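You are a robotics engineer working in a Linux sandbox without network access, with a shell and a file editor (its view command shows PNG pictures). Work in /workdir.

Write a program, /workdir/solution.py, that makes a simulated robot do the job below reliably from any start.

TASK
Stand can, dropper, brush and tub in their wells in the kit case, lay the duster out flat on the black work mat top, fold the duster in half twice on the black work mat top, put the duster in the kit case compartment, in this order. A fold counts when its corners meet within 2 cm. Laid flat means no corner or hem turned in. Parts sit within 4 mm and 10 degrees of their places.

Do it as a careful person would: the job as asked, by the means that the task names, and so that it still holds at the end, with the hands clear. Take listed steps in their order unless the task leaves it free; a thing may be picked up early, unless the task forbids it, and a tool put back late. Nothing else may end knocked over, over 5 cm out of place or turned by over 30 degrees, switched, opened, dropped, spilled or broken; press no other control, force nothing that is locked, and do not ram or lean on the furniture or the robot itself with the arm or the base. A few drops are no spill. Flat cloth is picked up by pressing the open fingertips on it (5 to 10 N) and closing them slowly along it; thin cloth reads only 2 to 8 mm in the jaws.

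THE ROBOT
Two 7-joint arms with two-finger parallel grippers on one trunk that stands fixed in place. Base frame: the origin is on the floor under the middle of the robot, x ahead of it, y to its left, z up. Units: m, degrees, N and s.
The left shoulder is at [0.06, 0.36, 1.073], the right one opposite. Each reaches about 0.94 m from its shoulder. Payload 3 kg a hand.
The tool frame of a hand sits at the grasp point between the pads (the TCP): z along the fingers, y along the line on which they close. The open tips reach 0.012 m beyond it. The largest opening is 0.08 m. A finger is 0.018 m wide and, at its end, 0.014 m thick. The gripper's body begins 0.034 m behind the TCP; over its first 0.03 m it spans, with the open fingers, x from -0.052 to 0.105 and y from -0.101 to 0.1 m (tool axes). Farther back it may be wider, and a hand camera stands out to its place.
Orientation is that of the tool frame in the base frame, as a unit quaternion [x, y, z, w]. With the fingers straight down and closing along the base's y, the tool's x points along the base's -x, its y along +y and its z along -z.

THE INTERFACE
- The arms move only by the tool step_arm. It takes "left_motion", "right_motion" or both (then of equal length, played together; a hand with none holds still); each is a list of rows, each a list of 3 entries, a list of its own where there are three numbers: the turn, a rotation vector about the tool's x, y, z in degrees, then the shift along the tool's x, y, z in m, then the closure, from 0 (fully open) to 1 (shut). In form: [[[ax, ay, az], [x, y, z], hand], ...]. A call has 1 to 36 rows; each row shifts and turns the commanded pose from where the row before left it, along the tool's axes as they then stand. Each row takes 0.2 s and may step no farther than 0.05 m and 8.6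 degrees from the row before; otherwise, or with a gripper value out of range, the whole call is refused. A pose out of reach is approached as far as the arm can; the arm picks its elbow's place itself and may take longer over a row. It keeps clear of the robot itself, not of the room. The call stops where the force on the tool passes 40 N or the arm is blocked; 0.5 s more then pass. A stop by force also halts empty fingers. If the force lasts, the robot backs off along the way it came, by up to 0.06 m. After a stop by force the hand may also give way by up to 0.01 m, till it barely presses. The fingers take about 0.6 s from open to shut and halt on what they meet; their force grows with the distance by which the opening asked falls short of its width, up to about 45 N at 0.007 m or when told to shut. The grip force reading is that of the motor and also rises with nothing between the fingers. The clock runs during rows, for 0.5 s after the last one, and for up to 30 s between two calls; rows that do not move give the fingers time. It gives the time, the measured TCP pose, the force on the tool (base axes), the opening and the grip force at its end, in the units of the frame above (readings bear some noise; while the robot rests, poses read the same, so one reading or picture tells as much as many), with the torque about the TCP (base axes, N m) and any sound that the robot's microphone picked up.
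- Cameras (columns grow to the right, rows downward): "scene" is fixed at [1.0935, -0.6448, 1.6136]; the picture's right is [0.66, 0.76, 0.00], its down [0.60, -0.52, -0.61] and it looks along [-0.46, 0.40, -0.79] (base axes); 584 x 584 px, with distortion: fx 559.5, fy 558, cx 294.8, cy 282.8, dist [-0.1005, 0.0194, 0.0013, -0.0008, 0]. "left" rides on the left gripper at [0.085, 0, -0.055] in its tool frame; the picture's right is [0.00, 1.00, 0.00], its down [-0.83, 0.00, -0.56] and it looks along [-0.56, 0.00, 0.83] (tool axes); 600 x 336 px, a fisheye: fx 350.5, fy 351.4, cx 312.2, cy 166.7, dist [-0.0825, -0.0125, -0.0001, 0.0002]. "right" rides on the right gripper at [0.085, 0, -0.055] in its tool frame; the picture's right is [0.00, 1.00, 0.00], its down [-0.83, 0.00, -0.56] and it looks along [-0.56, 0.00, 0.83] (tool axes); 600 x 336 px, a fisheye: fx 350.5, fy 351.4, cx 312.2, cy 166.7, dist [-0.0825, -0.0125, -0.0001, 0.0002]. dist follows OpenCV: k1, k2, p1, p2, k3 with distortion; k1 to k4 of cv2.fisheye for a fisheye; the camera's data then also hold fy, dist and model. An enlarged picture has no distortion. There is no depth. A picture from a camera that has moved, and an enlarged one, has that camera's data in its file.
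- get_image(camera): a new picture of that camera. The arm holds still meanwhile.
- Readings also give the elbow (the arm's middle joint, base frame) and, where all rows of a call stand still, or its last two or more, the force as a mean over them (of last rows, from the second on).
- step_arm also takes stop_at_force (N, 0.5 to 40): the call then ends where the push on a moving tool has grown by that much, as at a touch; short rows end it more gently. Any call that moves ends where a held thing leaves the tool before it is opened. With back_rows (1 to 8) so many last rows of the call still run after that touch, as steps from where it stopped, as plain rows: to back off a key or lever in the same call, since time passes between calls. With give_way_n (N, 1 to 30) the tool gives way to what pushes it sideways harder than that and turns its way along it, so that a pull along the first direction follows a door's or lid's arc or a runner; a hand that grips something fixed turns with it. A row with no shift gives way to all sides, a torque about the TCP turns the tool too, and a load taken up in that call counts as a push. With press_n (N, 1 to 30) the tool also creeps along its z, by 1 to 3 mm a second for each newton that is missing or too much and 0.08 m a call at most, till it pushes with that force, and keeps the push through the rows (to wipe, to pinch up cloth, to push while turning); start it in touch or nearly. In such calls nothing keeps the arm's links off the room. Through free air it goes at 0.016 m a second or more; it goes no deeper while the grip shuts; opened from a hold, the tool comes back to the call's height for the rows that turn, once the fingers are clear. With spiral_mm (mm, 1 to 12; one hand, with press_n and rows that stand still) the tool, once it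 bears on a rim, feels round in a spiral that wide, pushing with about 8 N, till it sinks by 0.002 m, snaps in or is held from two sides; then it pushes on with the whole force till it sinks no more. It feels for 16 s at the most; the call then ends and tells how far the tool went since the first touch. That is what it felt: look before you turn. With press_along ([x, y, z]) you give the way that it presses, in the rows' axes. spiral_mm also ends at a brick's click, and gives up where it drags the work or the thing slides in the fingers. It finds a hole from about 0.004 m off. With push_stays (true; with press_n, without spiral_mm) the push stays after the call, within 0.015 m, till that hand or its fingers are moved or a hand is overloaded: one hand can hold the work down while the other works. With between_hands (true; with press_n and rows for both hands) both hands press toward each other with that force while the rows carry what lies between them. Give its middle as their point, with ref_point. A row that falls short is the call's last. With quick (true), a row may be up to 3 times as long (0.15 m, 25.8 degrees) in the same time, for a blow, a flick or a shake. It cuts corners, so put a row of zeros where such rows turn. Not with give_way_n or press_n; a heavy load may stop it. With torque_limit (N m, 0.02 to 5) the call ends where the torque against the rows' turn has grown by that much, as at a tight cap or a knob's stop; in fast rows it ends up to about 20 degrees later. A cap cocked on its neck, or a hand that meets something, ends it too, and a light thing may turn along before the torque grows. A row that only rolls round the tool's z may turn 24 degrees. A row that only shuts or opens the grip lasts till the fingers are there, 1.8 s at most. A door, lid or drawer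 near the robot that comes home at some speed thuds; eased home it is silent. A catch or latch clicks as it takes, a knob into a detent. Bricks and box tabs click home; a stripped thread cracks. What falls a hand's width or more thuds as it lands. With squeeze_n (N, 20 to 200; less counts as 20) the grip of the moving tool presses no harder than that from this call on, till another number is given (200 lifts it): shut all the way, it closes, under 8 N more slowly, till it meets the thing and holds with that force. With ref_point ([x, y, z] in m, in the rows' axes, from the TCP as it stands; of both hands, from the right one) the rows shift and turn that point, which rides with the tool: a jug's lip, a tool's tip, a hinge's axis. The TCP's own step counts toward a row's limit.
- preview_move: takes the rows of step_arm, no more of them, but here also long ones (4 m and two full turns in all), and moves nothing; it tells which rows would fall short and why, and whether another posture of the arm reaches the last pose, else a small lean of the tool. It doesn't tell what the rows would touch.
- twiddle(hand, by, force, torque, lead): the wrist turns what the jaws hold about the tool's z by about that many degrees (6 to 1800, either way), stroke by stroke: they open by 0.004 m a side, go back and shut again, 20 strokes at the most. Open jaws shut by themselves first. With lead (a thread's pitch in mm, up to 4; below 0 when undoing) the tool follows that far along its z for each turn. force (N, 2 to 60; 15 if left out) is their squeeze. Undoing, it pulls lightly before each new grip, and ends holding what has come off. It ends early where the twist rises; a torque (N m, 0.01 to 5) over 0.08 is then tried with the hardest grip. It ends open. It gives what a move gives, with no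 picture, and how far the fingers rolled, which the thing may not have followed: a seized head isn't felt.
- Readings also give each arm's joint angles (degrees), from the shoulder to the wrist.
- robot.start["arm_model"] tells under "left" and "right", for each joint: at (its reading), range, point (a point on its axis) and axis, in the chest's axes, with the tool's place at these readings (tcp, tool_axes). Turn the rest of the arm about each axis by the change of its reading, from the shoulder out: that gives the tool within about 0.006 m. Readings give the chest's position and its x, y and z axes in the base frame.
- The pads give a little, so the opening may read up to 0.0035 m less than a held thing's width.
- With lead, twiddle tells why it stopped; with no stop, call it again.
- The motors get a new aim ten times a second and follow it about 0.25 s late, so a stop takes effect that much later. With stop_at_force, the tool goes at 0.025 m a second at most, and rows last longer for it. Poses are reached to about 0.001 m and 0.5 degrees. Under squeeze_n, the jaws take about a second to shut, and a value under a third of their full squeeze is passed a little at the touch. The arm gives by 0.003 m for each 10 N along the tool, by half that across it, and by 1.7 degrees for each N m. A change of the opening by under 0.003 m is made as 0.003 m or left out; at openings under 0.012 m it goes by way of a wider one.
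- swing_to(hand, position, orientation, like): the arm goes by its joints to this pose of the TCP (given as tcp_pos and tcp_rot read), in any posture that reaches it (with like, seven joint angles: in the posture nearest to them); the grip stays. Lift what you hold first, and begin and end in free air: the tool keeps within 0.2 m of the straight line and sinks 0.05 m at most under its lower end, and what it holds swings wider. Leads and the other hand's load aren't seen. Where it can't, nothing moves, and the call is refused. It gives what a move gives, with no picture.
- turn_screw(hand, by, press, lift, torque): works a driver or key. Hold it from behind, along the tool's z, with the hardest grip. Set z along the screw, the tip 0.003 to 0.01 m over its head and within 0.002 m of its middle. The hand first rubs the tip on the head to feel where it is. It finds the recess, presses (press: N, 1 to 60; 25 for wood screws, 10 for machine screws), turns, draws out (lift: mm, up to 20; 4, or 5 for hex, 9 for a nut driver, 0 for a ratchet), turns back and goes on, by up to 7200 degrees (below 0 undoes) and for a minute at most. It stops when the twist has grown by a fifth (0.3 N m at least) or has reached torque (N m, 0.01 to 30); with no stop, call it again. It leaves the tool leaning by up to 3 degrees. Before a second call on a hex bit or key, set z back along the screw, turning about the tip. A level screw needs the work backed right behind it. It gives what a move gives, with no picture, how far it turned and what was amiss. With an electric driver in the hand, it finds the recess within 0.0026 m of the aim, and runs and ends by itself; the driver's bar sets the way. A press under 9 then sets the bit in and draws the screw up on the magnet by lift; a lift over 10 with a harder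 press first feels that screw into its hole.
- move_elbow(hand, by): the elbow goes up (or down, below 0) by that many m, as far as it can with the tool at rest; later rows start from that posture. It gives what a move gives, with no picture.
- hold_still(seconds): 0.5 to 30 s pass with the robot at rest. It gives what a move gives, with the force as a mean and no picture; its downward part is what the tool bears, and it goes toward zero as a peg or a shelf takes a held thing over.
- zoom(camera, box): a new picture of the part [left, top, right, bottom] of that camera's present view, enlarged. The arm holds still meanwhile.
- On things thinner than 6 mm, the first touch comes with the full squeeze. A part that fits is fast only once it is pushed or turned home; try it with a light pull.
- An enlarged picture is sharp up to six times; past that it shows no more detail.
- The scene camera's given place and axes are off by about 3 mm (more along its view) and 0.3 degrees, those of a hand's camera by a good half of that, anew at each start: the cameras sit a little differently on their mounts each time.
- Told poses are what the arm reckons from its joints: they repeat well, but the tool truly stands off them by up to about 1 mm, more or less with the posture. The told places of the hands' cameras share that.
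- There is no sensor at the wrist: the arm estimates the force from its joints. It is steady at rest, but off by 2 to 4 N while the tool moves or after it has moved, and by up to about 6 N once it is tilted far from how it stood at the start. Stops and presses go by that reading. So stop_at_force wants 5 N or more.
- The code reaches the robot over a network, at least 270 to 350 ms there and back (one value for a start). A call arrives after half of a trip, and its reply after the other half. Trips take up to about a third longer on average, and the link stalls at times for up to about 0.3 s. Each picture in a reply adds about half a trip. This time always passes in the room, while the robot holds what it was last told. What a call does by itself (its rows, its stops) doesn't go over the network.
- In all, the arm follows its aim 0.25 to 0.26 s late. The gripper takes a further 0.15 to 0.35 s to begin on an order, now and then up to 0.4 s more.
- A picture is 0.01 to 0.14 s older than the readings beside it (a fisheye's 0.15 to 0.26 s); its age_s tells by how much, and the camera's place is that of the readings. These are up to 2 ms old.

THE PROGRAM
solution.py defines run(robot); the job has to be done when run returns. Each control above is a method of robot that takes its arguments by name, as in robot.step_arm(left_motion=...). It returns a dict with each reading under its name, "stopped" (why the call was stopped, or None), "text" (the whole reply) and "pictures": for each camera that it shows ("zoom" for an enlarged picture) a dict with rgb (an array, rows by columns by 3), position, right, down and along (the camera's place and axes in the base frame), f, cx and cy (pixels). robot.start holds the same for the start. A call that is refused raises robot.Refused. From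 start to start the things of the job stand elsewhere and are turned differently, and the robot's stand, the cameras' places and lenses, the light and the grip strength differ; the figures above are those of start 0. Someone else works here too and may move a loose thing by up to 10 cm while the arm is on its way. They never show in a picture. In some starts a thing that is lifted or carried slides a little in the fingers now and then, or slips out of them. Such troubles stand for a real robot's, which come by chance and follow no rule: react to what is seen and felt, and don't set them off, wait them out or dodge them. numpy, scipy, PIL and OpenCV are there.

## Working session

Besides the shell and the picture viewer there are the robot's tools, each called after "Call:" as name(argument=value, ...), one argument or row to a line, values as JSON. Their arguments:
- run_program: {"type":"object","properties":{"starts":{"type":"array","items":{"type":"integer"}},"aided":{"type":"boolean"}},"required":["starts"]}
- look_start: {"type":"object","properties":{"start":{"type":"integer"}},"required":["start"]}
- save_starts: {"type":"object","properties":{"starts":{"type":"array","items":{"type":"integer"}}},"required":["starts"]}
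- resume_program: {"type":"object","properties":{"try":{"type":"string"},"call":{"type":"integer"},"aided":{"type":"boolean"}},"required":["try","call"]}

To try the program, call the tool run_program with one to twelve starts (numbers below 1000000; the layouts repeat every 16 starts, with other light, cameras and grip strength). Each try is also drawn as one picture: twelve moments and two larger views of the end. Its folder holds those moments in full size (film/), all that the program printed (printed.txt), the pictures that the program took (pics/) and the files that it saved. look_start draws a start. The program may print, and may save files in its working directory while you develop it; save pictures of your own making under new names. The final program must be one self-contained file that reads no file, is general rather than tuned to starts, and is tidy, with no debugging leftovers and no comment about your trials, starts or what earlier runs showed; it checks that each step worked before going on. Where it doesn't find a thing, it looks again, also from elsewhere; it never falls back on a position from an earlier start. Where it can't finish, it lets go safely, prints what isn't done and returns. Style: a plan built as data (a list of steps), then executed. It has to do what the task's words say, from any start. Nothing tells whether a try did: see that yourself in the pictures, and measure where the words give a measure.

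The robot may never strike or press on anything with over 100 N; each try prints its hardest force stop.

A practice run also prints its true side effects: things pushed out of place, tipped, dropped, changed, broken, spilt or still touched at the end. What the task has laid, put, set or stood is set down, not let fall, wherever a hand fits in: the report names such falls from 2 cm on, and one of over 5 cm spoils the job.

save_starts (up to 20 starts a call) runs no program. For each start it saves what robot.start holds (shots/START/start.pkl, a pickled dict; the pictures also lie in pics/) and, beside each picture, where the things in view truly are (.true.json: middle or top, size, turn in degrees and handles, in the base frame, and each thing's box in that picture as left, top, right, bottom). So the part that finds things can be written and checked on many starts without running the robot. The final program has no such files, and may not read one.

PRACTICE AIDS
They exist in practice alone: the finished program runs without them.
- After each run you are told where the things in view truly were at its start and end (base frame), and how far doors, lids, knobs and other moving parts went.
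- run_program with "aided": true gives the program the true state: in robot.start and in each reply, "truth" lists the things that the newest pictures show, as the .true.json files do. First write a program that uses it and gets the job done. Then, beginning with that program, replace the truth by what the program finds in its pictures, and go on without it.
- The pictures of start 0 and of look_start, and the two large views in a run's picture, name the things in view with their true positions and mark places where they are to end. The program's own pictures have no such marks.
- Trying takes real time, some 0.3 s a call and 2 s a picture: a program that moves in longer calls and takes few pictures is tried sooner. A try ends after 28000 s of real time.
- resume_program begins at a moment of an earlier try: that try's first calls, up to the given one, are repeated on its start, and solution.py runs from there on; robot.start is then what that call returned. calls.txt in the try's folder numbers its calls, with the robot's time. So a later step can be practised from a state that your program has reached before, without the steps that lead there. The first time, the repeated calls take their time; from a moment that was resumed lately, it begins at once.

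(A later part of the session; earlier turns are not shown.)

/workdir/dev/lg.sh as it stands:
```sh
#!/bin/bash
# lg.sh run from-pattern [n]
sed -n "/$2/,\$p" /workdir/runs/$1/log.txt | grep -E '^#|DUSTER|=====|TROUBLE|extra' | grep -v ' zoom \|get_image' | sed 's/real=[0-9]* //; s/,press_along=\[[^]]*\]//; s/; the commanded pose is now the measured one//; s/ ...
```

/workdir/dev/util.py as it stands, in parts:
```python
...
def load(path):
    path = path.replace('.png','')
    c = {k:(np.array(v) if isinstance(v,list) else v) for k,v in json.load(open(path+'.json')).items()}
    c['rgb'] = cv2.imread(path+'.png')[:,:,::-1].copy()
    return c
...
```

```bash
cd /workdir; cat src/20_find.py; ls runs/029_start8/pics | head -80; cat runs/029_start8/printed.txt
```

```text
# Each colour is a box in (log red/green, log blue/green, log brightness).
COLOURS = {
    "red": ((0.42, 9), (-0.45, 9), (0, 9)),
    "blue": ((-9, -0.22), (0.16, 9), (0, 9)),
    "leaf": ((-9, -0.36), (-9, -0.15), (0, 9)),
    "wood": ((0.03, 0.38), (-0.62, -0.20), (3.5, 9)),
    "black": ((-0.12, 0.22), (-0.22, 0.04), (0, 4.1)),
    "label": ((-0.16, 0.14), (-0.18, 0.16), (4.1, 9)),
    "table": ((-0.34, -0.10), (-0.27, -0.02), (4.2, 9)),
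    "mat": ((-0.15, 0.07), (-0.03, 0.20), (3.5, 4.65)),
    "yellow": ((0.0, 0.46), (-9, -0.30), (3.0, 9)),
}


def colour_map(view, colour):
    """How well each pixel fits a colour, from 0 to 1."""
    logs = np.log(cv2.GaussianBlur(view.rgb, (0, 0), 0.7) + 8)
    features = (logs[..., 0] - logs[..., 1], logs[..., 2] - logs[..., 1], logs.mean(-1))
    fit = np.ones(logs.shape[:2], np.float32)
    for value, (low, high), soft in zip(features, COLOURS[colour], (0.05, 0.05, 0.15)):
        fit *= ramp(value, low - soft, low + soft) * (1 - ramp(value, high - soft, high + soft))
    return fit


# ---------------------------------------------------------------- the case and the mat

@dataclass
class Frame:
    """A level frame on the table."""
    origin: np.ndarray
    yaw: float

    def to_base(self, x, y, z):
        x, y = np.asarray(x)[..., None], np.asarray(y)[..., None]
        return np.r_[self.origin, z] + x * heading(self.yaw) + y * heading(self.yaw + 90)

    def from_base(self, points):
        offset = np.asarray(points)[..., :2] - self.origin
        return np.stack([offset @ heading(self.yaw)[:2], offset @ heading(self.yaw + 90)[:2]], -1)


def within(xy, box, margin=0.0):
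    return ((xy >= np.add(box[0], margin)) & (xy <= np.subtract(box[1], margin))).all(-1)


def match_pattern(view, image, z, pattern, radius, yaws, step):
    """The frame at which a level pattern (values and mask over its own x, y) fits an image best, and the fit."""
    plane = grid(np.subtract(BENCH[0], 0.1), np.add(BENCH[1], 0.1), step, z)
    flat = view.sample(plane, image)
    cells = grid((-radius, -radius), (radius + step / 2, radius + step / 2), step, z)
    middle = len(cells) // 2
    best = (None, -1.0)
    for yaw in yaws:
        values, mask = pattern(Frame(np.zeros(2), yaw).from_base(cells))
        mask = (mask / mask.sum()).astype(np.float32)
        values = values - (values * mask).sum()
        values = (values / np.sqrt((values ** 2 * mask).sum()) * mask).astype(np.float32)
        product, mean, square = (cv2.matchTemplate(a, b, cv2.TM_CCORR)
                                 for a, b in ((flat, values), (flat, mask), (flat ** 2, mask)))
        fit = product / np.sqrt(np.maximum(square - mean ** 2, 0) + 0.003)
        i, j = np.unravel_index(fit.argmax(), fit.shape)
        if fit[i, j] > best[1]:
            best = (Frame(plane[i + middle, j + middle, :2], float(yaw)), float(fit[i, j]))
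    return best


def find_case(view):
    """The case, roughly, by its pale block with the four dark wells."""
    def pattern(xy):
        values = within(xy, CASE_BLOCK).astype(float)
        for part in PARTS:
            values[np.hypot(xy[..., 0], xy[..., 1] - part.well_y) < part.well_radius] = 0
        return values, within(xy, ((-0.075, -0.103), CASE_OUTLINE[1]))

    brightness = np.log(view.rgb.mean(-1) + 8)
    case, fit = match_pattern(view, brightness, CASE_BLOCK_Z, pattern, 0.132, range(-180, 180, 6), 0.003)
    return case if fit > 0.45 else None


def follow_case(view, case):
    """The case, roughly, by its outline on the green table, whatever it holds."""
    def pattern(xy):
        xy = xy + middle
        return within(xy, CASE_OUTLINE).astype(float), within(xy, CASE_OUTLINE, -0.025) & ~within(xy, CASE_OUTLINE, 0.03)

    middle = np.mean(CASE_OUTLINE, 0)
    found, fit = match_pattern(view, -colour_map(view, "table"), CASE_RIM_Z, pattern, 0.201,
                               case.yaw + np.arange(-30, 31, 2), 0.003)
    return replace(found, origin=found.to_base(*-middle, 0)[:2]) if fit > 0.6 else None


def find_mat(view):
    """The mat, roughly: a dark square on the green table."""
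    def pattern(xy):
        size = np.abs(xy).max(-1)
        return (size < MAT_SIDE / 2).astype(float), (size < MAT_SIDE / 2 + 0.02) & (size > MAT_SIDE / 2 - 0.04)

    darkness = colour_map(view, "mat") - colour_map(view, "table")
    mat, fit = match_pattern(view, darkness, MAT_Z, pattern, 0.272, range(-45, 45, 3), 0.004)
    return mat if fit > 0.5 else None


def edge_offsets(view, points, normals, span, rising=False):
    """How far along each normal the clearest edge lies, and its strength (zero where none is seen)."""
    offsets = np.linspace(-span, span, 61)
    lines = points[:, None] + normals[:, None] * offsets[:, None]
    slope = ndimage.gaussian_filter1d(np.sqrt(view.sample(lines)), 0.0004 / (span / 30), axis=1, order=1,
                                      mode="nearest") / (span / 30) * 0.001
    strength = slope.sum(-1) / np.sqrt(3) if rising else np.linalg.norm(slope, axis=-1)
    peak = (strength * (1 - 0.5 * (offsets / span) ** 2)).argmax(1)
    seen = view.shows(lines).all(1) & (peak > 1) & (peak < len(offsets) - 2)
    return offsets[peak], np.where(seen, strength[np.arange(len(points)), peak], 0.0)


def fit_wells(views, case, wells=PARTS, mount=None):
    """Fit the case to the wells' rims; without a known mount, fit the camera's seat as well."""
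    around = np.array([heading(a) for a in range(0, 360, 6)])
    start = np.r_[case.origin, np.radians(case.yaw), CASE_BLOCK_Z, np.zeros(6) if mount is None else mount]
    spread = np.r_[0.1, 0.1, 0.5 if mount is None else 0.1, 0.002, np.repeat([0.003, 0.002], 3) * (1 if mount is None else 1e-3)]

    def centres(x):
        for view in views:
            view.seat(x[4:])
        return Frame(x[:2], np.degrees(x[2])).to_base(np.zeros(len(wells)), [p.well_y for p in wells], x[3])

    def misfit(scaled):
        x = start + scaled * spread
        middles, errors = centres(x), [np.tile(scaled, 150)]
        for view, k, local in rays:
            ray = local @ view.axes.T
            hits = view.origin + ray * (x[3] - view.origin[2]) / ray[:, 2:]
            errors.append((np.linalg.norm(hits - middles[k], axis=1) - wells[k].well_radius) / 0.0005)
        return np.concatenate(errors)

    scaled = np.zeros(len(start))
    for span in (0.007, 0.004, 0.002):
        middles, rays = centres(start + scaled * spread), []
        for view in views:
            for k, part in enumerate(wells):
                rim = middles[k] + around * part.well_radius
                offset, strength = edge_offsets(view, rim, around, span, rising=True)
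                rays.append((view, k, ((rim + around * offset[:, None] - view.origin) @ view.axes)[strength > 0.3]))
        scaled = least_squares(misfit, scaled, loss="soft_l1" if span > 0.005 else "cauchy").x
    x = start + scaled * spread
    on_rim = (np.abs(misfit(scaled)[150 * len(start):]) < 1).sum() / (len(around) * len(views) * len(wells))
    return Frame(x[:2], np.degrees(x[2])), x[4:], on_rim


# ---------------------------------------------------------------- the parts

def stands(axis):
    return axis[2] > 0.9


def part_maps(view, part):
    return {colour: colour_map(view, colour) for colour in {band[2] for band in part.bands}}


def part_scores(view, maps, part, feet, axis):
    """How well the part's colours fit the picture with its foot at each of `feet`, from 0 to 1."""
    sight = view.origin - feet - axis * part.height / 2
    sight /= np.linalg.norm(sight, axis=1, keepdims=True)
    steep = sight @ axis
    facing = sight - steep[:, None] * axis
    facing /= np.linalg.norm(facing, axis=1, keepdims=True) + 1e-9
    side = np.cross(axis, facing)

    def points(heights, radii, angles):
        h, r, a = (v.reshape(-1, 1) for v in np.broadcast_arrays(heights, radii, np.radians(angles)))
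        return feet[:, None] + h * axis + r * (np.cos(a) * facing[:, None] + np.sin(a) * side[:, None])

    top = part.rings[-1][1]
    patches = [(part.bands[-1][2], points(part.height, 0.7 * top, np.arange(0, 360, 60)),
                points(part.height, top + 0.005, [120, 180, 240]), np.pi * top ** 2 * np.maximum(steep, 0))]
    for low, high, colour in part.bands:
        heights = np.linspace(low, high, 3)[:, None]
        radii = part.radius_at(heights)
        patches.append((colour, points(heights, radii, [-55, -20, 20, 55]), points(heights, radii + 0.005, [-90, 90]),
                        2 * radii.mean() * (high - low) * np.sqrt(1 - steep ** 2)))
    logs, total = 0.0, 1e-9
    for colour, skin, beside, area in patches:
        fit = view.sample(skin, maps[colour]).mean(1)
        if colour == "label":
            fit = ramp(fit, -0.1, 0.7)
        fit = fit * (1 - (0.3 if colour == "label" else 0.9) * view.sample(beside, maps[colour]).mean(1))
        logs = logs + np.sqrt(area) * np.log(fit + 0.03)
        total = total + np.sqrt(area)
    return np.exp(logs / total)


def find_part(view, part, ground, lying=False):
    """The foot and axis of the part where it stands, or lies, on one of the ground's points; None if unseen."""
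    maps = part_maps(view, part)
    marks = [((low + high) / 2, cv2.dilate(maps[colour], np.ones((5, 5), np.uint8)))
             for low, high, colour in part.bands if colour != "label"]
    if lying:
        ground = ground + part.radius * UP
        ground = ground[view.sample(ground, marks[0][1]) > 0.2]
    best = (0.5, None)
    for axis in [heading(a) for a in range(0, 360, 8)] if lying else [UP]:
        feet = ground - axis * marks[0][0] * lying
        for height, nearby in marks:
            if len(feet):
                facing = view.origin - feet
                facing -= np.outer(facing @ axis, axis)
                facing /= np.linalg.norm(facing, axis=1, keepdims=True) + 1e-9
                feet = feet[view.sample(feet + axis * height + facing * part.radius_at(height), nearby) > 0.2]
        if len(feet):
            feet = feet[::len(feet) // (1000 if lying else 8000) + 1]
            scores = part_scores(view, maps, part, feet, axis)
            close = (scores >= 0.93 * scores.max()) & (np.linalg.norm(feet - feet[scores.argmax()], axis=1) < 0.01)
            best = max(best, (scores.max(), (feet[close].mean(0), axis)), key=lambda found: found[0])
    return best[1]


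def part_outline(view, part, foot, axis, heights):
    """Points of the part's visible rings and sides between two heights, with the directions across them."""
    facing = view.origin - foot
    facing = unit(facing - facing @ axis * axis)
    side = np.cross(axis, facing)
    points, tangents = [], []
    for height, radius in part.rings:
        top_seen = height == part.height and (view.origin - foot) @ axis > height
        for a in np.radians(np.arange(-174, 180, 12) if top_seen else np.arange(-66, 67, 12)):
            points.append(foot + height * axis + radius * (np.cos(a) * facing + np.sin(a) * side))
            tangents.append(np.cos(a) * side - np.sin(a) * facing)
    distance = (view.origin - foot) @ facing
    for height in np.arange(0.003, part.height - 0.003, 0.002):
        radius = part.radius_at(height)
        lean = radius / distance
        for sign in (-1, 1):
            points.append(foot + height * axis + radius * (lean * facing + sign * np.sqrt(1 - lean ** 2) * side))
            tangents.append(axis)
    points = np.array(points)
    normals = np.cross(tangents, points - view.origin)
    kept = np.abs((points - foot) @ axis - np.mean(heights)) <= np.ptp(heights) / 2 + 1e-6
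    return points[kept], (normals / np.linalg.norm(normals, axis=1, keepdims=True))[kept]


def fit_part(view, part, foot, axis, shift, lean, heights=(0, 1), spans=(0.004, 0.002, 0.001)):
    """Refine a part's foot and axis by its edges. `shift` and `lean` tell how far they may be off."""
    first_foot, first_axis = foot, axis
    stiffness = 1 / np.r_[shift, [lean] * 3]
    for span in spans:
        points, normals = part_outline(view, part, foot, axis, heights)
        offset, strength = edge_offsets(view, points, normals, span)
        pivot = foot + axis * part.grip_height
        moved = np.r_[pivot - first_foot - first_axis * part.grip_height, np.cross(first_axis, axis)]
        rows = np.c_[normals, np.cross(points - pivot, normals)]
        change = np.zeros(6)
        for scale in span * np.array([1, 0.5, 0.25, 0.2, 0.2]):
            weight = ramp(strength, 0.2, 1.2) / (1 + ((rows @ change - offset) / scale) ** 2) / 0.001 ** 2
            change = np.linalg.solve(rows.T * weight @ rows + np.diag(stiffness ** 2),
                                     rows.T * weight @ offset - stiffness ** 2 * moved)
        axis = Rotation.from_rotvec(change[3:]).apply(axis)
        foot = pivot + change[:3] - axis * part.grip_height
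    on_edge = (np.abs(rows @ change - offset) < 0.0005) & (strength > 0.3)
    return foot, axis, on_edge.sum() / max(view.shows(points).sum(), 30)


def find_fallen_part(view, part, ground):
    """As `find_part` for a part that may stand or lie: its edges tell which."""
    fits = []
    for lying in (False, True):
        spot = find_part(view, part, ground, lying)
        if spot:
            for shift, lean in ((0.01, 0.01 + 0.15 * lying), (0.003, 0.1)):
                *spot, quality = fit_part(view, part, *spot, (shift, shift, 0.0005), lean)
            fits.append((quality, tuple(spot)))
    quality, spot = max(fits, key=lambda fit: fit[0], default=(0, None))
    return spot if quality > 0.55 else None


def fills_well(view, part, well):
    """Whether the part's colours show above its well."""
    above = replace(part, bands=tuple(band for band in part.bands if band[0] > CASE_BLOCK_Z - CASE_FLOOR_Z))
    feet = grid(well[:2] - 0.006, well[:2] + 0.007, 0.002, well[2]).reshape(-1, 3)
    return part_scores(view, part_maps(view, above), above, feet, UP).max() > 0.5


def sits_at(view, part, well):
    """Whether the part's edges show it upright and all the way down in its well."""
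    foot, axis, quality = fit_part(view, part, well, UP, (0.002, 0.002, 0.004), 0.05, (0.029, 1))
    off = foot + axis * part.height / 2 - well - UP * part.height / 2
    return quality > 0.45 and np.linalg.norm(off[:2]) < 0.006 and off[2] < 0.008 and axis[2] > np.cos(np.radians(8))
155_zoom.json
155_zoom.png
156_scene.json
156_scene.png
157_left.json
157_left.png
158_right.json
158_right.png
160_zoom.json
160_zoom.png
165_right.json
165_right.png
167_right.json
167_right.png
173_zoom.json
173_zoom.png
178_right.json
178_right.png
180_right.json
180_right.png
186_zoom.json
186_zoom.png
191_right.json
191_right.png
193_right.json
193_right.png
199_zoom.json
199_zoom.png
203_right.json
203_right.png
205_right.json
205_right.png
211_zoom.json
211_zoom.png
217_right.json
217_right.png
219_right.json
219_right.png
224_zoom.json
224_zoom.png
229_right.json
229_right.png
231_right.json
231_right.png
236_zoom.json
236_zoom.png
242_right.json
242_right.png
244_right.json
244_right.png
250_zoom.json
250_zoom.png
254_right.json
254_right.png
256_right.json
256_right.png
262_zoom.json
262_zoom.png
268_right.json
268_right.png
270_right.json
270_right.png
276_zoom.json
276_zoom.png
280_right.json
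280_right.png
282_right.json
282_right.png
287_zoom.json
287_zoom.png
292_right.json
292_right.png
294_right.json
294_right.png
299_zoom.json
299_zoom.png
304_right.json
304_right.png
306_right.json
306_right.png
0.06 13 0.5 [30,-42,-39,16] 3.7@43
0.04 7 0.3 [7,-17,-15,-15] 0.0@24
0.06 7 0.7 [9,-27,-25,13] 8.3@44
0.04 13 0.5 [13,-20,-15,10] 4.0@44
0.06 13 0.3 [19,-31,-25,-11] 3.0@44
0.04 7 0.7 [-1,-16,-10,-1] 3.5@33
0.06 7 0.5 [21,-37,-37,20] 5.5@44
0.04 13 0.3 [6,3,2,-3] 2.2@41
0.06 13 0.7 [1,-19,-19,-3] 5.5@44
0.04 7 0.5 [14,-21,-20,3] 3.2@44
0.06 7 0.3 [14,-20,-21,-4] 3.5@44
0.04 13 0.7 [-2,-9,-8,1] 4.3@36
```

```bash
cd /workdir; python3 dev/mont.py /tmp/m.png 4 400 $(ls runs/029_start8/pics/*_right.png | tail -24); cat dev/mont.py; python3 - <<E
import json
print(json.load(open('/workdir/shots/4/pics/000_scene.true.json')))
E
```

```text
import sys
from PIL import Image, ImageDraw
import os
out, cols, size = sys.argv[1], int(sys.argv[2]), int(sys.argv[3])
fs = sys.argv[4:]
ims=[Image.open(f).convert('RGB') for f in fs]
ims=[i.resize((size, int(size*i.height/i.width)), Image.LANCZOS) for i in ims]
h=max(i.height for i in ims)
m=Image.new('RGB',(cols*size,h*((len(ims)+cols-1)//cols)))
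for k,i in enumerate(ims):
    ImageDraw.Draw(i).text((3,3),os.path.basename(fs[k])[:-4],fill=(255,0,255))
    m.paste(i,((k%cols)*size,(k//cols)*h))
m.save(out)
{'time_s': 0.0, 'things': [{'name': 'spray can', 'centre': [0.896, -0.428, 0.794], 'size': [0.037, 0.037, 0.108], 'yaw': 105.0, 'tilt': 0, 'foot_top_z': [0.74, 0.848], 'box': [114, 197, 142, 244]}, {'name': 'oil dropper', 'centre': [0.709, -0.367, 0.777], 'size': [0.021, 0.021, 0.074], 'yaw': 77.0, 'tilt': 0, 'foot_top_z': [0.74, 0.814], 'box': [212, 215, 223, 243]}, {'name': 'dusting brush', 'centre': [0.78, -0.343, 0.785], 'size': [0.028, 0.028, 0.091], 'yaw': 126.0, 'tilt': 0, 'foot_top_z': [0.74, 0.831], 'box': [176, 220, 196, 258]}, {'name': 'swab tub', 'centre': [0.847, -0.353, 0.779], 'size': [0.047, 0.047, 0.078], 'yaw': 93.0, 'tilt': 0, 'foot_top_z': [0.74, 0.818], 'box': [140, 223, 170, 263]}, {'name': 'duster', 'centre': [0.672, 0.145, 0.756], 'corners': [[0.774, 0.051, 0.745], [0.784, 0.231, 0.745], [0.592, 0.24, 0.746], [0.564, 0.058, 0.745]], 'top_z': 0.79, 'own_corners': [[0.592, 0.24, 0.746], [0.564, 0.058, 0.745], [0.774, 0.051, 0.745], [0.784, 0.231, 0.745]], 'lies_open': 0.54, 'box': [226, 381, 371, 507]}, {'name': 'black work mat top', 'top': [0.73, -0.145, 0.742], 'size': [0.336, 0.336], 'yaw': -90.0}, {'name': 'kit case compartment', 'top': [0.675, -0.517, 0.744], 'size': [0.198, 0.176], 'yaw': -90.0}, {'name': 'kit case', 'centre': [0.71, -0.517, 0.757], 'size': [0.206, 0.256, 0.034], 'yaw': -90.0, 'tilt': 0, 'foot_top_z': [0.74, 0.774], 'box': [149, 159, 267, 236]}, {'name': 'rag dish', 'centre': [0.674, 0.145, 0.751], 'size': [0.19, 0.22, 0.022], 'yaw': -92.0, 'tilt': 0, 'foot_top_z': [0.74, 0.762], 'box': [222, 373, 381, 512]}, {'name': 'new battery', 'centre': [0.62, 0.288, 0.771], 'size':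 [0.035, 0.022, 0.062], 'yaw': -82.0, 'tilt': 0, 'foot_top_z': [0.74, 0.802], 'box': [348, 490, 376, 531]}, {'name': 'thick lens', 'centre': [0.718, 0.36, 0.85], 'size': [0.041, 0.041, 0.013], 'yaw': -90.0, 'tilt': 0, 'foot_top_z': [0.844, 0.857], 'box': [300, 555, 329, 587]}, {'name': 'reflector cup', 'centre': [0.718, 0.36, 0.833], 'size': [0.047, 0.047, 0.03], 'yaw': -90.0, 'tilt': 0, 'foot_top_z': [0.818, 0.848], 'box': [300, 555, 329, 587]}, {'name': 'lantern head', 'centre': [0.718, 0.36, 0.825], 'size': [0.057, 0.057, 0.072], 'yaw': -90.0, 'tilt': 0, 'foot_top_z': [0.788, 0.861], 'box': [290, 546, 338, 596]}, {'name': 'light puck', 'centre': [0.718, 0.36, 0.826], 'size': [0.028, 0.028, 0.015], 'yaw': -90.0, 'tilt': 0, 'foot_top_z': [0.818, 0.833], 'box': [309, 570, 318, 580]}]}
```

View /tmp/m.png

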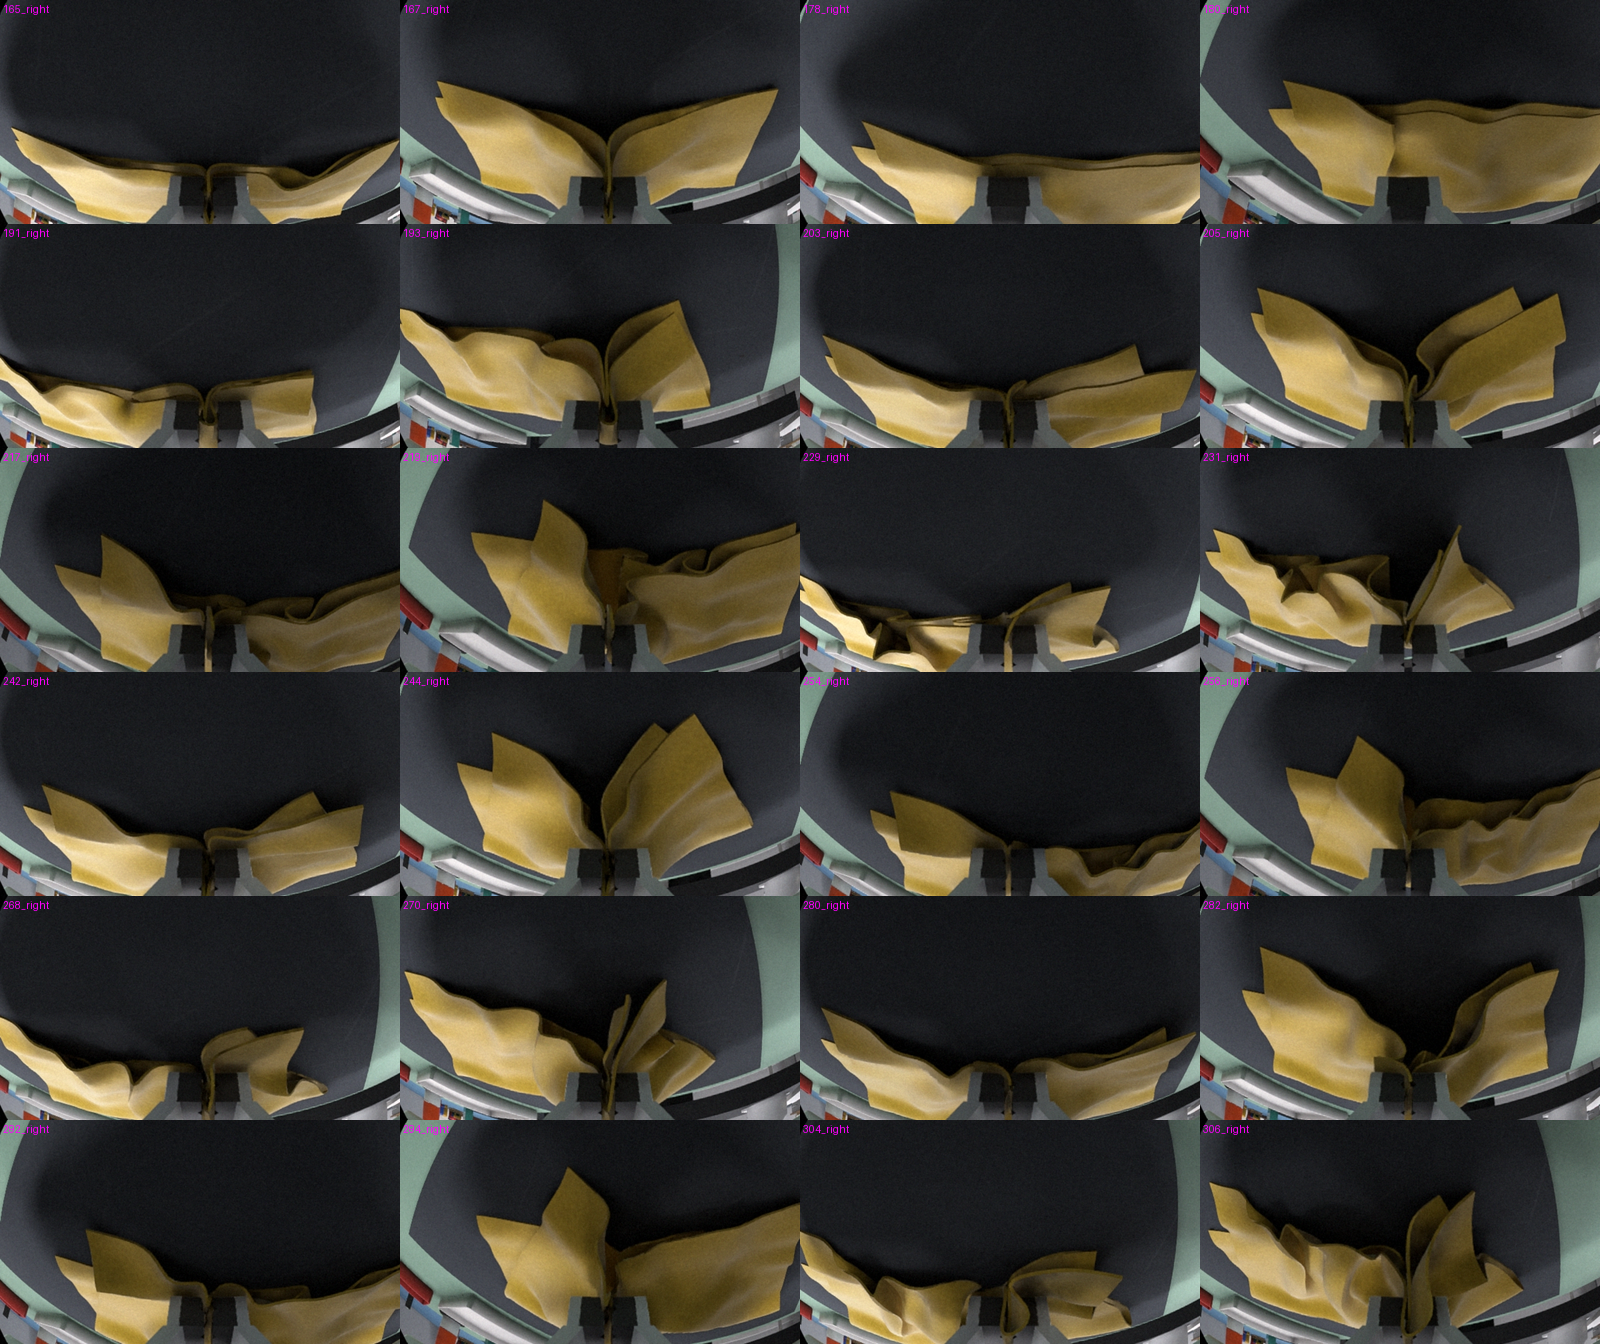

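```bash
cd /workdir; cat dev/x_m1.py dev/x_m2.py; echo ------; cat dev/x_c6.py; for r in runs/*; do echo "$r: $(head -c 300 $r/printed.txt | tr '\n' '|')"; done | sed -n '8,50p' | cut -c1-330
```

```text
def trial(b, tag, G, inward, force=7, lift=0.05):
    arms = b.arms; log('=====', tag)
    arms.play({'right': [G.raised_to(0.85), G.raised_to(G.at[2] + 0.012), G]})
    pinch(arms, ['right'], force, None if inward is None else {'right': inward})
    p = arms.pose['right']; w = arms.width('right')
    arms.play({'right': [p.shifted(lift*UP + (0 if inward is None else 0.01*inward))]}, step=0.02)
    b.eyes.look('right'); C = dus(tag)
    b.eyes.zoom('scene', p.at, 0.12)
    print(tag, w, arms.width('right'), C[:, 2])
    arms.play({'right': [p.shifted(0.001*UP)]}, step=0.02)
    n = int(G.opening/0.008)
    arms.play({'right': [p.opened(G.opening*k/n).shifted(0.001*UP - (0 if inward is None else inward*G.opening*k/n/2)) for k in range(1, n+1)] + [G.shifted(0.001*UP), G.raised_to(0.86)]})
    b.eyes.look('right'); return dus('after')
def run(robot):
    b = Bench(Spy(robot)); b.arms.pose['left'] = replace(b.arms.pose['left'])
    try:
        fresh(b); b.eyes.look('right'); C = dus('begin')
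        c = C.mean(0)
        C = trial(b, 'mid g.08 f8', Pose(P3(c[0]-0.06, c[1], 0.759), 0, (0,0), 0.08), None, 8)
        c = C.mean(0)
        C = trial(b, 'mid g.06 f18', Pose(P3(c[0]-0.06, c[1], 0.759), 0, (0,0), 0.06), None, 18)
        e = max(C[0][1], C[3][1])
        C = trial(b, 'end g.045', Pose(P3(c[0]-0.06, e+0.004-0.0225, 0.759), 0, (0,4), 0.045), heading(-90), 8)
        top(b, 'end')
    except Exception as e:
        log(traceback.format_exc()); print('FAIL', repr(e))
def run(robot):
    b = Bench(Spy(robot)); arms = b.arms
    try:
        fresh(b)
        for x, y, d, ll, lr in ((0.64,-0.145,0.10,22,22), (0.64,-0.145,0.095,15,15), (0.64,-0.145,0.09,22,8), (0.64,-0.145,0.09,10,10), (0.69,-0.145,0.09,18,18), (0.64,-0.2,0.09,18,18), (0.64,-0.03,0.09,18,18)):
            L = Pose(P3(x-d/2, y, 0.80), 0, (ll,0), 0.04); R = Pose(P3(x+d/2, y, 0.80), 180, (-lr,0), 0.04)
            arms.play({'left': [L.shifted([-0.03,0.15,0.1])], 'right': [R.shifted([0.02,-0.05,0.12])]}, step=0.048)
            print(x, y, d, ll, lr, arms.play({'left': [L.shifted([0,0,0.05]), L], 'right': [R.shifted([0,0,0.05]), R]}), (arms.pose['left'].at-L.at).round(3), (arms.pose['right'].at-R.at).round(3))
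            b.eyes.look('scene')
    except Exception as e:
        log(traceback.format_exc()); print('FAIL', repr(e))
------
def go(b, pairs, **kw): return b.arms.move({h: [reachable(h, p[h]) for p in pairs] for h in pairs[0]}, **kw)
def touch_z(lean): a = np.radians(lean); return 0.7455 + 0.012*np.cos(a) + 0.009*np.sin(a)
def pinch_at(b, G, inward=None, force=7, app=None):
    arms = b.arms
    ways = {h: [g.raised_to(max(0.82, min(0.93, arms.pose[h].at[2]))), g.raised_to(0.80), g.raised_to(g.at[2] + 0.012), g] for h, g in G.items()}
    if app is not None: ways = {h: [w[0].shifted(app[h]), w[0].raised_to(0.82).shifted(app[h]*0.3)] + w[1:] for h, w in ways.items()}
    arms.move(ways)
    ways = {}; n = max(int((g.opening - 0.008) / 0.0045) for g in G.values())
    for h, g in G.items():
        p = arms.pose[h]; m = int((p.opening - 0.008) / 0.0045)
        ws = [p.opening]*(4 + n - m) + list(np.linspace(p.opening, 0.008, m + 1)[1:]) + [0, 0]
        ways[h] = [p.opened(w).shifted(np.zeros(3) if inward is None else inward[h] * (p.opening - w) / 2) for w in ws]
    arms.play(ways, press_n=force, press_along=p.turn.inv().apply(-UP).round(3).tolist())
    W = {h: arms.width(h) for h in G}
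    if min(W.values()) < 0.0008: raise Trouble(f'empty {W}')
    return {h: arms.pose[h] for h in G}
def drape(b, B, L, end, turn, toward, lean, zend, lift=0.03, via=(), step=0.018):
    mid = np.mean([p.at for p in B.values()], 0); R = Rotation.from_euler('z', turn, degrees=True)
    def at(xy, z, trail, share=1.0):
        R = Rotation.from_euler('z', turn*share, degrees=True)
        return {h: Pose(np.r_[xy[:2], z] + R.apply((p.at - mid)*[1,1,0]), p.yaw + turn*share, R.apply(np.r_[p.lean[:2], 0])[:2] - trail*toward[:2]) for h, p in B.items()}
    z0 = mid[2]
    go(b, [at(mid, z0 + 0.04, 0, 0), at(mid, z0 + L + lift, 0, 0)] + [at(mid, z, 0, 0) for z in via] + [at(end - toward*(L + 0.03), z, lean) for z in via or [z0 + L + lift]], step=0.025)
    dus('hang')
    go(b, [at(end - toward*(s*L + k), zend + h*L, lean) for s, k, h in ((1.0, 0.02, 1.0), (0.62, 0.012, 0.7), (0.27, 0.012, 0.37), (0.0, 0.008, 0.08), (0, 0, 0))], step=step)
def spread(b, V):
    arms = b.arms; M = np.r_[b.mat.origin, 0]; x0 = M[0]-0.168
    gap, lap = V['pinch']; e = (gap+lap)*0.707
    log('===== pass 2')
    C = by_place(dus()); inward = {'left': heading(-45), 'right': heading(45)}
    B = pinch_at(b, {h: Pose(np.r_[c[:2], 0.7575] + inward[h]*(lap+gap/2), y, (0,0), gap) for h, c, y in (('left', C[0], -135), ('right', C[1], 135))}, inward)
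    d = B['left'].at - B['right'].at
    drape(b, B, 0.262-e, P3(x0+0.025+e, M[1]+0.01, 0), 90-np.degrees(np.arctan2(d[1], d[0])), heading(180), 0, 0.759, step=0.022)
    release(b, {'left': heading(135), 'right': heading(-135)}, gap+0.004, 0.0)
    C = by_place(top(b, 'flat'))
    print('flat', TRUTH['duster']['lies_open'], np.linalg.norm(C - np.roll(C, -1, 0), axis=1).round(3))
def fold1(b, V):
    log('===== fold 1'); own = dus(); C = by_place(own); order = [int(np.argmin(np.linalg.norm(own-c, axis=1))) for c in C]
    mL, mR = (C[0]+C[3])/2, (C[1]+C[2])/2; u = unit((mL-mR)*[1,1,0]); a = np.degrees(np.arctan2(u[1], u[0])); g = V['g1']
    B = pinch_at(b, {'left': Pose(np.r_[(mL-u*V['in1'])[:2], 0.7575], a-180, (0,0), g), 'right': Pose(np.r_[(mR+u*V['in1'])[:2], 0.7575], a-180, (0,0), g)})
    b.eyes.look('left'); C = dus('pinched')[order]; n = heading(a-90)
    print('asym', [round((C[i]+C[j]-2*B[h].at)@n, 3) for h, i, j in (('left',0,3),('right',1,2))], [b.arms.width(h) for h in B])
    c = np.r_[b.mat.origin, 0] + [-0.02, 0.01, 0]; d = heading(150); L = 0.13-g/2
    drape(b, B, L, c + d*(L-0.065), 60-a, d, V['lean'], 0.761)
    release(b, {h: d for h in B}, V['open'], 0)
    C = top(b, 'fold1')[order]; F = np.array([-d, heading(60), UP]).T
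    print('fold1', ((C[3]-C[0])@F).round(3), ((C[2]-C[1])@F).round(3), TRUTH['duster']['lies_open'])
    return order
def fold2(b, V, order):
    log('===== fold 2'); C = dus()[order]
    eL, eR = (C[0]+C[3])/2, (C[1]+C[2])/2; v = unit((eL-eR)*[1,1,0]); a = np.degrees(np.arctan2(v[1], v[0])); u = heading(a+90); g = V['g2']
    c = (eL+eR)/2 + u*0.062; z = touch_z(V['l2']) + 0.001
    G = {'left': Pose(np.r_[(c+u*V['half'])[:2], z], a-90, -u[:2]*V['l2'], g), 'right': Pose(np.r_[(c-u*V['half'])[:2], z], a+90, u[:2]*V['l2'], g)}
    B = pinch_at(b, G, app={'left': heading(110)*0.1, 'right': heading(-70)*0.05})
    C = dus('pinched')[order]; print('widths', [b.arms.width(h) for h in B])
    L = 0.133-g/2; d = -v
    drape(b, B, L, c + d*(L-0.065), 0, d, V['lean2'], 0.764)
    b.eyes.look('left')
    release(b, {h: d for h in B}, V['open'], 0)
    b.arms.play({'left': [b.arms.pose['left'].shifted(heading(120)*0.1)]})
    C = top(b, 'fold2')[order]; F = np.array([-d, u, UP]).T
    print('fold2', ((C-C.mean(0))@F*1000).round().tolist(), 'max', max(np.linalg.norm(p-q) for p in C for q in C).round(3), TRUTH['duster']['lies_open'])
    return C.mean(0) + u*0.128 + d*0.128, a+135
def stow(b, V, tip, a):
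    log('===== stow'); g = V['g3']; out = heading(a); z = 0.763
    B = pinch_at(b, {'right': Pose(np.r_[(tip-out*(V['lap3']+g/2))[:2], z], a-90, (0,0), g)}, {'right': -out})
    b.eyes.look('right'); print('width', b.arms.width('right'))
    K = np.array(TRUTH['kit case compartment']['top']); L = 0.185-g-V['lap3']; d = heading(225)
    drape(b, B, L, K + d*(L-0.09), 225-a, d, 0, 0.766, via=[1.04])
    release(b, {'right': d}, g*0.8, 0)
    C = top(b, 'end', K)
    print('end', ((C-C.mean(0))*1000).round().tolist(), 'max', max(np.linalg.norm(p-q) for p in C for q in C).round(3), TRUTH['duster']['lies_open'])
D = dict(pinch=(0.04,0.010), g1=0.05, in1=0.02, lean=12, open=0.03, g2=0.05, l2=20, half=0.045, lean2=10, g3=0.045, lap3=0.012)
VAR = {4: {}, 8: dict(g1=0.04, g2=0.04), 20: dict(g1=0.06, g2=0.06, g3=0.055), 24: dict(in1=0.035, lean=0, lean2=0, lap3=0.02)}
def run(robot):
    b = Bench(Spy(robot)); V = {**D, **VAR[which(robot)]}
    try:
        fresh(b); dish_to_mat(b, away=True); spread(b, V); order = fold1(b, V); stow(b, V, *fold2(b, V, order))
    except Exception as e:
        log(traceback.format_exc()); print('FAIL', repr(e))
runs/007_start1: 
runs/007_start10: 
runs/007_start12: 
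runs/007_start14: 
runs/007_start6: 
runs/007_start7: 
runs/007_start9: 
runs/008_start1: FAIL TypeError('slice indices must be integers or None or have an __index__ method')|
runs/008_start12: FAIL TypeError('slice indices must be integers or None or have an __index__ method')|
runs/008_start14: FAIL TypeError('slice indices must be integers or None or have an __index__ method')|
runs/008_start3: FAIL TypeError('slice indices must be integers or None or have an __index__ method')|
runs/008_start6: FAIL TypeError('slice indices must be integers or None or have an __index__ method')|
runs/008_start9: FAIL TypeError('slice indices must be integers or None or have an __index__ method')|
runs/009_start14: parts ok|
runs/010_start11: FAIL Trouble('the can does not go into its well')|FAIL Trouble('stopped in row 5 (right hand): the force on the tool passed its limit at 40 N (the readings are from after the stop); the commanded pose is now the measured one')|
runs/010_start2: FAIL Trouble('stopped in row 10 (right hand): the held thing left the tool; the commanded pose is now the measured one')|
runs/010_start3: FAIL Trouble('the left arm fell short')|
runs/010_start5: FAIL Trouble('the brush does not go into its well')|FAIL Trouble('the right arm fell short')|
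runs/010_start7: FAIL Trouble('stopped in row 9 (right hand): the held thing left the tool; the commanded pose is now the measured one')|
runs/010_start8: FAIL Trouble('the tub does not go into its well')|FAIL Trouble('stopped in row 5 (right hand): the force on the tool passed its limit at 40 N (the readings are from after the stop); the commanded pose is now the measured one')|
runs/011_start20: (90, 0.02, 0.005, 0) [0.0, 0.0] [0.743 0.743]|(90, 0.03, -0.002, 0) [0.0023, 0.0023] [0.774 0.782]|(90, 0.03, 0.005, 0) [0.0016, 0.0] [0.749 0.668]|(90, 0.04, -0.002, 0) [0.0022, 0.0076] [0.755 0.677]|
runs/011_start24: (0, 0.02, -0.002, 5) [0.0012, 0.0] [0.781 0.743]|(0, 0.03, -0.002, 5) [0.0025, 0.0] [0.786 0.743]|(45, 0.03, 0, 5) [0.0018, 0.0021] [0.778 0.777]|(90, 0.03, -0.002, 5) [0.0013, 0.0018] [0.738 0.772]|
runs/011_start4: (0, 0.02, 0.005, 0) [0.0, 0.0] [0.744 0.743]|(0, 0.03, -0.002, 0) [0.0019, 0.0017] [0.789 0.776]|(0, 0.03, 0.005, 0) [0.0024, 0.0017] [0.763 0.774]|(0, 0.04, -0.002, 0) [0.0, 0.0019] [0.671 0.778]|
runs/011_start8: (45, 0.03, 0, 0) [0.0, 0.0022] [0.741 0.779]|(45, 0.03, 0.008, 0) [0.002, 0.0025] [0.775 0.778]|(45, 0.04, 0, 0) [0.0, 0.0022] [0.668 0.773]|(45, 0.04, 0.008, 0) [0.0, 0.002] [0.634 0.745]|
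runs/012_start11: FAIL Trouble('stopped in row 7 (right hand): the held thing left the tool; the commanded pose is now the measured one')|FAIL Trouble('stopped in row 7 (right hand): the held thing left the tool; the commanded pose is now the measured one')|
runs/012_start13: FAIL Trouble('the brush does not go into its well')|FAIL Trouble('the brush does not go into its well')|
runs/012_start5: {'pinch': (0.028, 0.002), 'sweep': 0.0, 'over': 0.0, 'back': 0.066} flat 0.53 [[0.822, -0.211, 0.756], [0.588, -0.255, 0.743], [0.83, -0.344, 0.741], [0.852, -0.145, 0.743]]|fold1 [-0.03  -0.066  0.013] [-0.242  0.089  0.002]|fold2 [[0.047, 0.029, 0.007], [-0.185, -0.017, -0.001], [0.059, -0.105, -0
runs/012_start8: FAIL Trouble('the tub does not sit in its well')|FAIL Trouble('the tub does not sit in its well')|
runs/014_start20: {'pinch': (0.03, 0.008), 'zrel': 0.757, 'f1': 'corner', 'sweep': 0.0, 'g2': 0.04, 'back': 0.066} flat 0.95 [[0.555, -0.019, 0.743], [0.573, -0.275, 0.743], [0.84, -0.239, 0.747], [0.786, 0.023, 0.743]]|fold1 [-0.142 -0.105  0.   ] [-0.113  0.018  0.003] 0.58|fold2 [[-0.1, -0.07, 0.007], [0.037, -0.0
runs/014_start24: {'pinch': (0.034, 0.008), 'zrel': 0.76, 'f1': 'corner', 'sweep': 0.035, 'g2': 0.05, 'back': 0.045} flat 0.95 [[0.602, -0.011, 0.747], [0.588, -0.267, 0.743], [0.851, -0.262, 0.746], [0.826, 0.005, 0.743]]|fold1 [-0.019 -0.017  0.031] [-0.01   0.021  0.025] 0.48|fold2 [[0.035, 0.004, 0.0], [-0.023, -
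runs/014_start4: {'pinch': (0.03, 0.008), 'zrel': 0.757, 'f1': 'mid', 'g1': 0.034, 'in1': 0.012, 'g2': 0.04, 'back': 0.066} flat 0.9 [[0.608, -0.009, 0.743], [0.58, -0.264, 0.743], [0.838, -0.268, 0.748], [0.82, -0.002, 0.743]]|fold1 [ 0.052 -0.015  0.   ] [-0.001 -0.004 -0.009] 0.52|fold2 [[0.045, 0.007, -0.001], [
runs/014_start8: {'pinch': (0.03, 0.01), 'zrel': 0.76, 'f1': 'mid', 'g1': 0.044, 'in1': 0.03, 'g2': 0.05, 'back': 0.09} flat 0.97 [[0.566, -0.018, 0.744], [0.588, -0.271, 0.743], [0.848, -0.244, 0.747], [0.8, 0.019, 0.743]]|fold1 [ 0.004  0.007 -0.003] [0.018 0.016 0.009] 0.51|fold2 [[-0.019, 0.044, -0.002], [0.02, 
runs/015_start20: empty ['right'] 0|flat 0.27 [0.261 0.107 0.159 0.068]|empty ['left', 'right'] 0|fold1 [ 0.031  0.06  -0.011] [ 0.095 -0.049 -0.002] 0.27|
runs/015_start24: empty ['right'] 0|flat 0.3 [0.264 0.074 0.2   0.075]|empty ['left', 'right'] 0|fold1 [ 0.063  0.04  -0.003] [ 0.066 -0.025 -0.021] 0.3|
runs/015_start4: empty ['right'] 0|flat 0.29 [0.269 0.043 0.229 0.065]|empty ['left', 'right'] 0|fold1 [ 0.057  0.028 -0.016] [ 0.041 -0.013 -0.002] 0.29|
runs/015_start8: empty ['right'] 0|flat 0.34 [0.266 0.066 0.228 0.086]|empty ['left', 'right'] 0|fold1 [ 0.064  0.057 -0.003] [0.063 0.019 0.   ] 0.34|
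runs/016_start20: flat 0.94 [0.269 0.22  0.231 0.251]|fold1 [-0.016  0.01   0.004] [-0.015 -0.004 -0.009] 0.56|
runs/016_start24: empty ['right'] 0|flat 0.98 [0.265 0.261 0.248 0.251]|empty ['left', 'right'] 0|empty ['left', 'right'] 1|fold1 [-0.004  0.01   0.   ] [0.014 0.005 0.   ] 0.51|
runs/016_start4: empty ['right'] 0|flat 0.85 [0.267 0.231 0.248 0.248]|fold1 [-0.018  0.004 -0.012] [-0.025 -0.001  0.007] 0.56|
runs/016_start8: flat 0.99 [0.266 0.26  0.25  0.255]|fold1 [-0.015  0.021 -0.017] [0.007 0.013 0.002] 0.54|
runs/017_start8: mid g.08 f8 0.0032 0.0032 [0.743 0.746 0.75  0.755]|mid g.06 f18 0.02 0.0032 [0.743 0.748 0.75  0.753]|end g.045 0.0 0.0 [0.743 0.749 0.75  0.756]|
runs/018_start8: 0.64 -0.145 0.1 22 22 None [ 0.001 -0.    -0.   ] [ 0.  0. -0.]|0.64 -0.145 0.095 15 15 the left arm fell short [-0.011  0.053  0.067] [ 0.004 -0.011  0.064]|0.64 -0.145 0.09 22 8 the left arm fell short [-0.004  0.02   0.057] [ 0.002 -0.005  0.057]|0.64 -0.145 0.09 10 10 the left arm fell short [-0
runs/019_start20: flat 0.98 [0.22  0.244 0.266 0.249]|asym [np.float64(0.003), np.float64(-0.023)] [0.0025, 0.0025]|fold1 [ 0.002 -0.003  0.004] [-0.026 -0.011 -0.012] 0.52|widths [0.0036, 0.0038]|fold2 [[13.0, 3.0, -1.0], [-7.0, -12.0, -1.0], [-12.0, 22.0, -1.0], [5.0, -14.0, 2.0]] max 0.04 0.26|width 0.0023|end [[-
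```

```bash
cd /workdir; cat runs/028_start13/printed.txt runs/028_start8/printed.txt; ls runs/028_start13/pics | grep png | tail -12; python3 dev/mont.py /tmp/m.png 4 450 $(ls runs/028_start13/pics/*zoom.png | tail -5)  $(ls runs/028_start8/pics/*zoom.png | tail -5 | head -3); bash dev/lg.sh 028_start13 'fold 1' 60
```

```text
parts ok
retry the duster is not in the right hand 8.3@17/2.5@21 2.5@17/0.0@19
flat 0.984 [261,264,265,254] [80. 96.] 2.5@23/9.0@23
f1 [-22,20] [6,14] 0.523 2.5@18/2.2@19
f2 [[2,-1],[0,-13],[-10,-8],[9,22]] 36 0.266 3.2@23/2.2@14
end [[-9,12],[23,-12],[10,-11],[-23,12]] 52 0.312 0.777 2.2@22
parts ok
flat 1.0 [264,270,269,267] [91. 97.] 2.5@18/2.2@44 2.2@45/2.2@41
f1 [8,4] [4,0] 0.512 2.2@42/2.0@44
f2 [[51,85],[-32,54],[-25,-67],[6,-71]] 171 0.32 2.0@44/2.0@36
end [[26,67],[55,63],[-28,-64],[-52,-66]] 173 0.315 0.786 2.5@17
099_zoom.png
100_right.png
110_zoom.png
111_scene.png
113_zoom.png
126_zoom.png
137_zoom.png
152_zoom.png
163_zoom.png
165_zoom.png
177_zoom.png
187_zoom.png
===== fold 1
#123 t=245.2 l17,r17   | l [.7255,-.0375,.7799] F[-.1,-.5,-.8] w.0392 g.0 | r [.7222,-.2568,.7783] F[-.4,-.2,-.2] w.04 g.1
#124 t=246.9 l4,r4,stop_at_force=7   | l [.7249,-.0373,.7581] F[.4,-1.2,1.5] w.0392 g.0 | r [.724,-.2587,.7575] F[-1.6,.6,1.2] w.04 g.0
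#125 t=252.7 l14,r14,press_n=7   | l [.7259,-.0378,.7566] F[1.0,-.3,6.1] w.0025 g18.3 | r [.7242,-.2583,.756] F[-2.6,2.5,6.3] w.0022 g18.6
#126 t=255.1 l7,r7   | l [.7253,-.0379,.8936] F[-.3,-1.0,.2] w.0025 g18.6 | r [.724,-.259,.8951] F[-.7,1.3,-.5] w.0022 g18.8
#127 t=257.7 l8,r8   | l [.8371,-.0925,.8942] F[-1.0,-2.1,-1.1] w.0025 g18.9 | r [.7318,-.2869,.8979] F[-.6,.4,-.2] w.0022 g18.3
#128 t=261.1 l13,r13   | l [.7202,-.0261,.761] F[-.2,-1.5,.6] w.0025 g19.0 | r [.6088,-.217,.762] F[.8,.1,.6] w.0022 g18.5
#129 t=263.9 l9,r9   | l [.7064,-.0179,.8603] F[.1,-.7,-.5] w.0295 g.1 | r [.5954,-.2094,.8616] F[-2.3,1.0,1.4] w.0295 g.0
#130 t=267.4 l11,r11   | l [.5209,.2506,.979] F[-.4,-1.2,-.2] w.0396 g.0 | r [.544,-.1529,1.1286] F[-.7,-.2,.3] w.0396 g.0
   DUSTER fold1 [[.828,-.053,.743],[.707,-.291,.745],[.695,-.3,.743],[.837,-.081,.743]] open .54 top .756 
#132 t=271.1 r8   | r [.5863,-.5166,1.1154] F[-.6,1.1,.6] w.0796 g.0
===== fold 2
#134 t=278.6 l25,r25   | l [.6749,-.1173,.7838] F[-.3,-.6,-1.7] w.0396 g.0 | r [.7631,-.1756,.7828] F[-.5,.9,-.4] w.0418 g.0
#135 t=28.5 l4,r4,stop_at_force=7   | l [.6737,-.1173,.7608] F[-1.4,-1.5,1.9] w.0396 g.0 | r [.7631,-.177,.761] F[.1,1.0,2.1] w.0418 g.0
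#136 t=285.7 l14,r14,press_n=7   | l [.6742,-.1183,.7596] F[-.9,-1.1,7.6] w.0032 g22.9 | r [.7639,-.1765,.7584] F[-.1,.1,4.8] w.0022 g13.8
#137 t=287.9 l7,r7   | l [.6737,-.1179,.8951] F[1.9,-2.1,-.8] w.0029 g23.1 | r [.7639,-.1776,.8968] F[-1.9,2.8,-1.3] w.0022 g13.5
#138 t=289.6 l4,r4   | l [.7255,-.0376,.9022] F[1.2,-2.8,.0] w.0029 g23.2 | r [.8141,-.0962,.9021] F[-3.8,.3,-1.0] w.0022 g12.9
#139 t=293.0 l13,r13   | l [.6487,-.1565,.7643] F[-.4,-1.2,.2] w.0029 g22.7 | r [.7383,-.2135,.7637] F[.4,2.3,.5] w.0022 g13.5
#140 t=295.7 l9,r9   | l [.6402,-.1689,.8641] F[.3,-1.7,.0] w.0302 g.1 | r [.73,-.2263,.8633] F[-.1,-.4,.1] w.0295 g.1
#141 t=297.0 l2   | l [.5733,-.1255,.8638] F[-.2,-.5,.2] w.0302 g.1
#142 t=302.3 l22,r22   | l [.521,.2498,.9811] F[1.5,-.9,.5] w.0392 g.1 | r [.5448,-.1537,1.1281] F[.3,.9,.6] w.0389 g.1
   DUSTER fold2 [[.781,-.095,.745],[.797,-.126,.743],[.807,-.12,.747],[.797,-.112,.747]] open .28 top .765 
===== stow
#144 t=305.8 r11   | r [.7026,-.1711,.7838] F[-1.8,.4,.7] w.0389 g.1
#145 t=307.5 r4,stop_at_force=7   | r [.7016,-.1722,.7604] F[-1.4,.1,2.0] w.0389 g.2
#146 t=311.1 r14,press_n=7   | r [.7117,-.1542,.7582] F[-2.0,-2.5,8.6] w.0032 g5.0
#147 t=314.1 r6   | r [.7119,-.154,.7586] F[.0,-.3,3.4] w.0022 g22.5
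#148 t=322.2 r36   | r [.6694,-.5246,.7771] F[-1.4,1.7,.7] w.0022 g22.8
#149 t=323.8 r4   | r [.6696,-.5609,.7662] F[-.4,2.3,3.6] w.0022 g23.0
#150 t=326.4 r9   | r [.6685,-.5733,.8644] F[-.4,-.6,-.7] w.0248 g.0
#151 t=329.4 l8,r8   | l [.5199,.25,.9802] F[-.3,-.1,-.2] w.0392 g.1 | r [.5071,-.5184,1.1293] F[-.8,-.1,-.6] w.041 g.1
   DUSTER end [[.7,-.464,.75],[.723,-.431,.745],[.724,-.418,.752],[.7,-.45,.748]] open .33 top .777 
```

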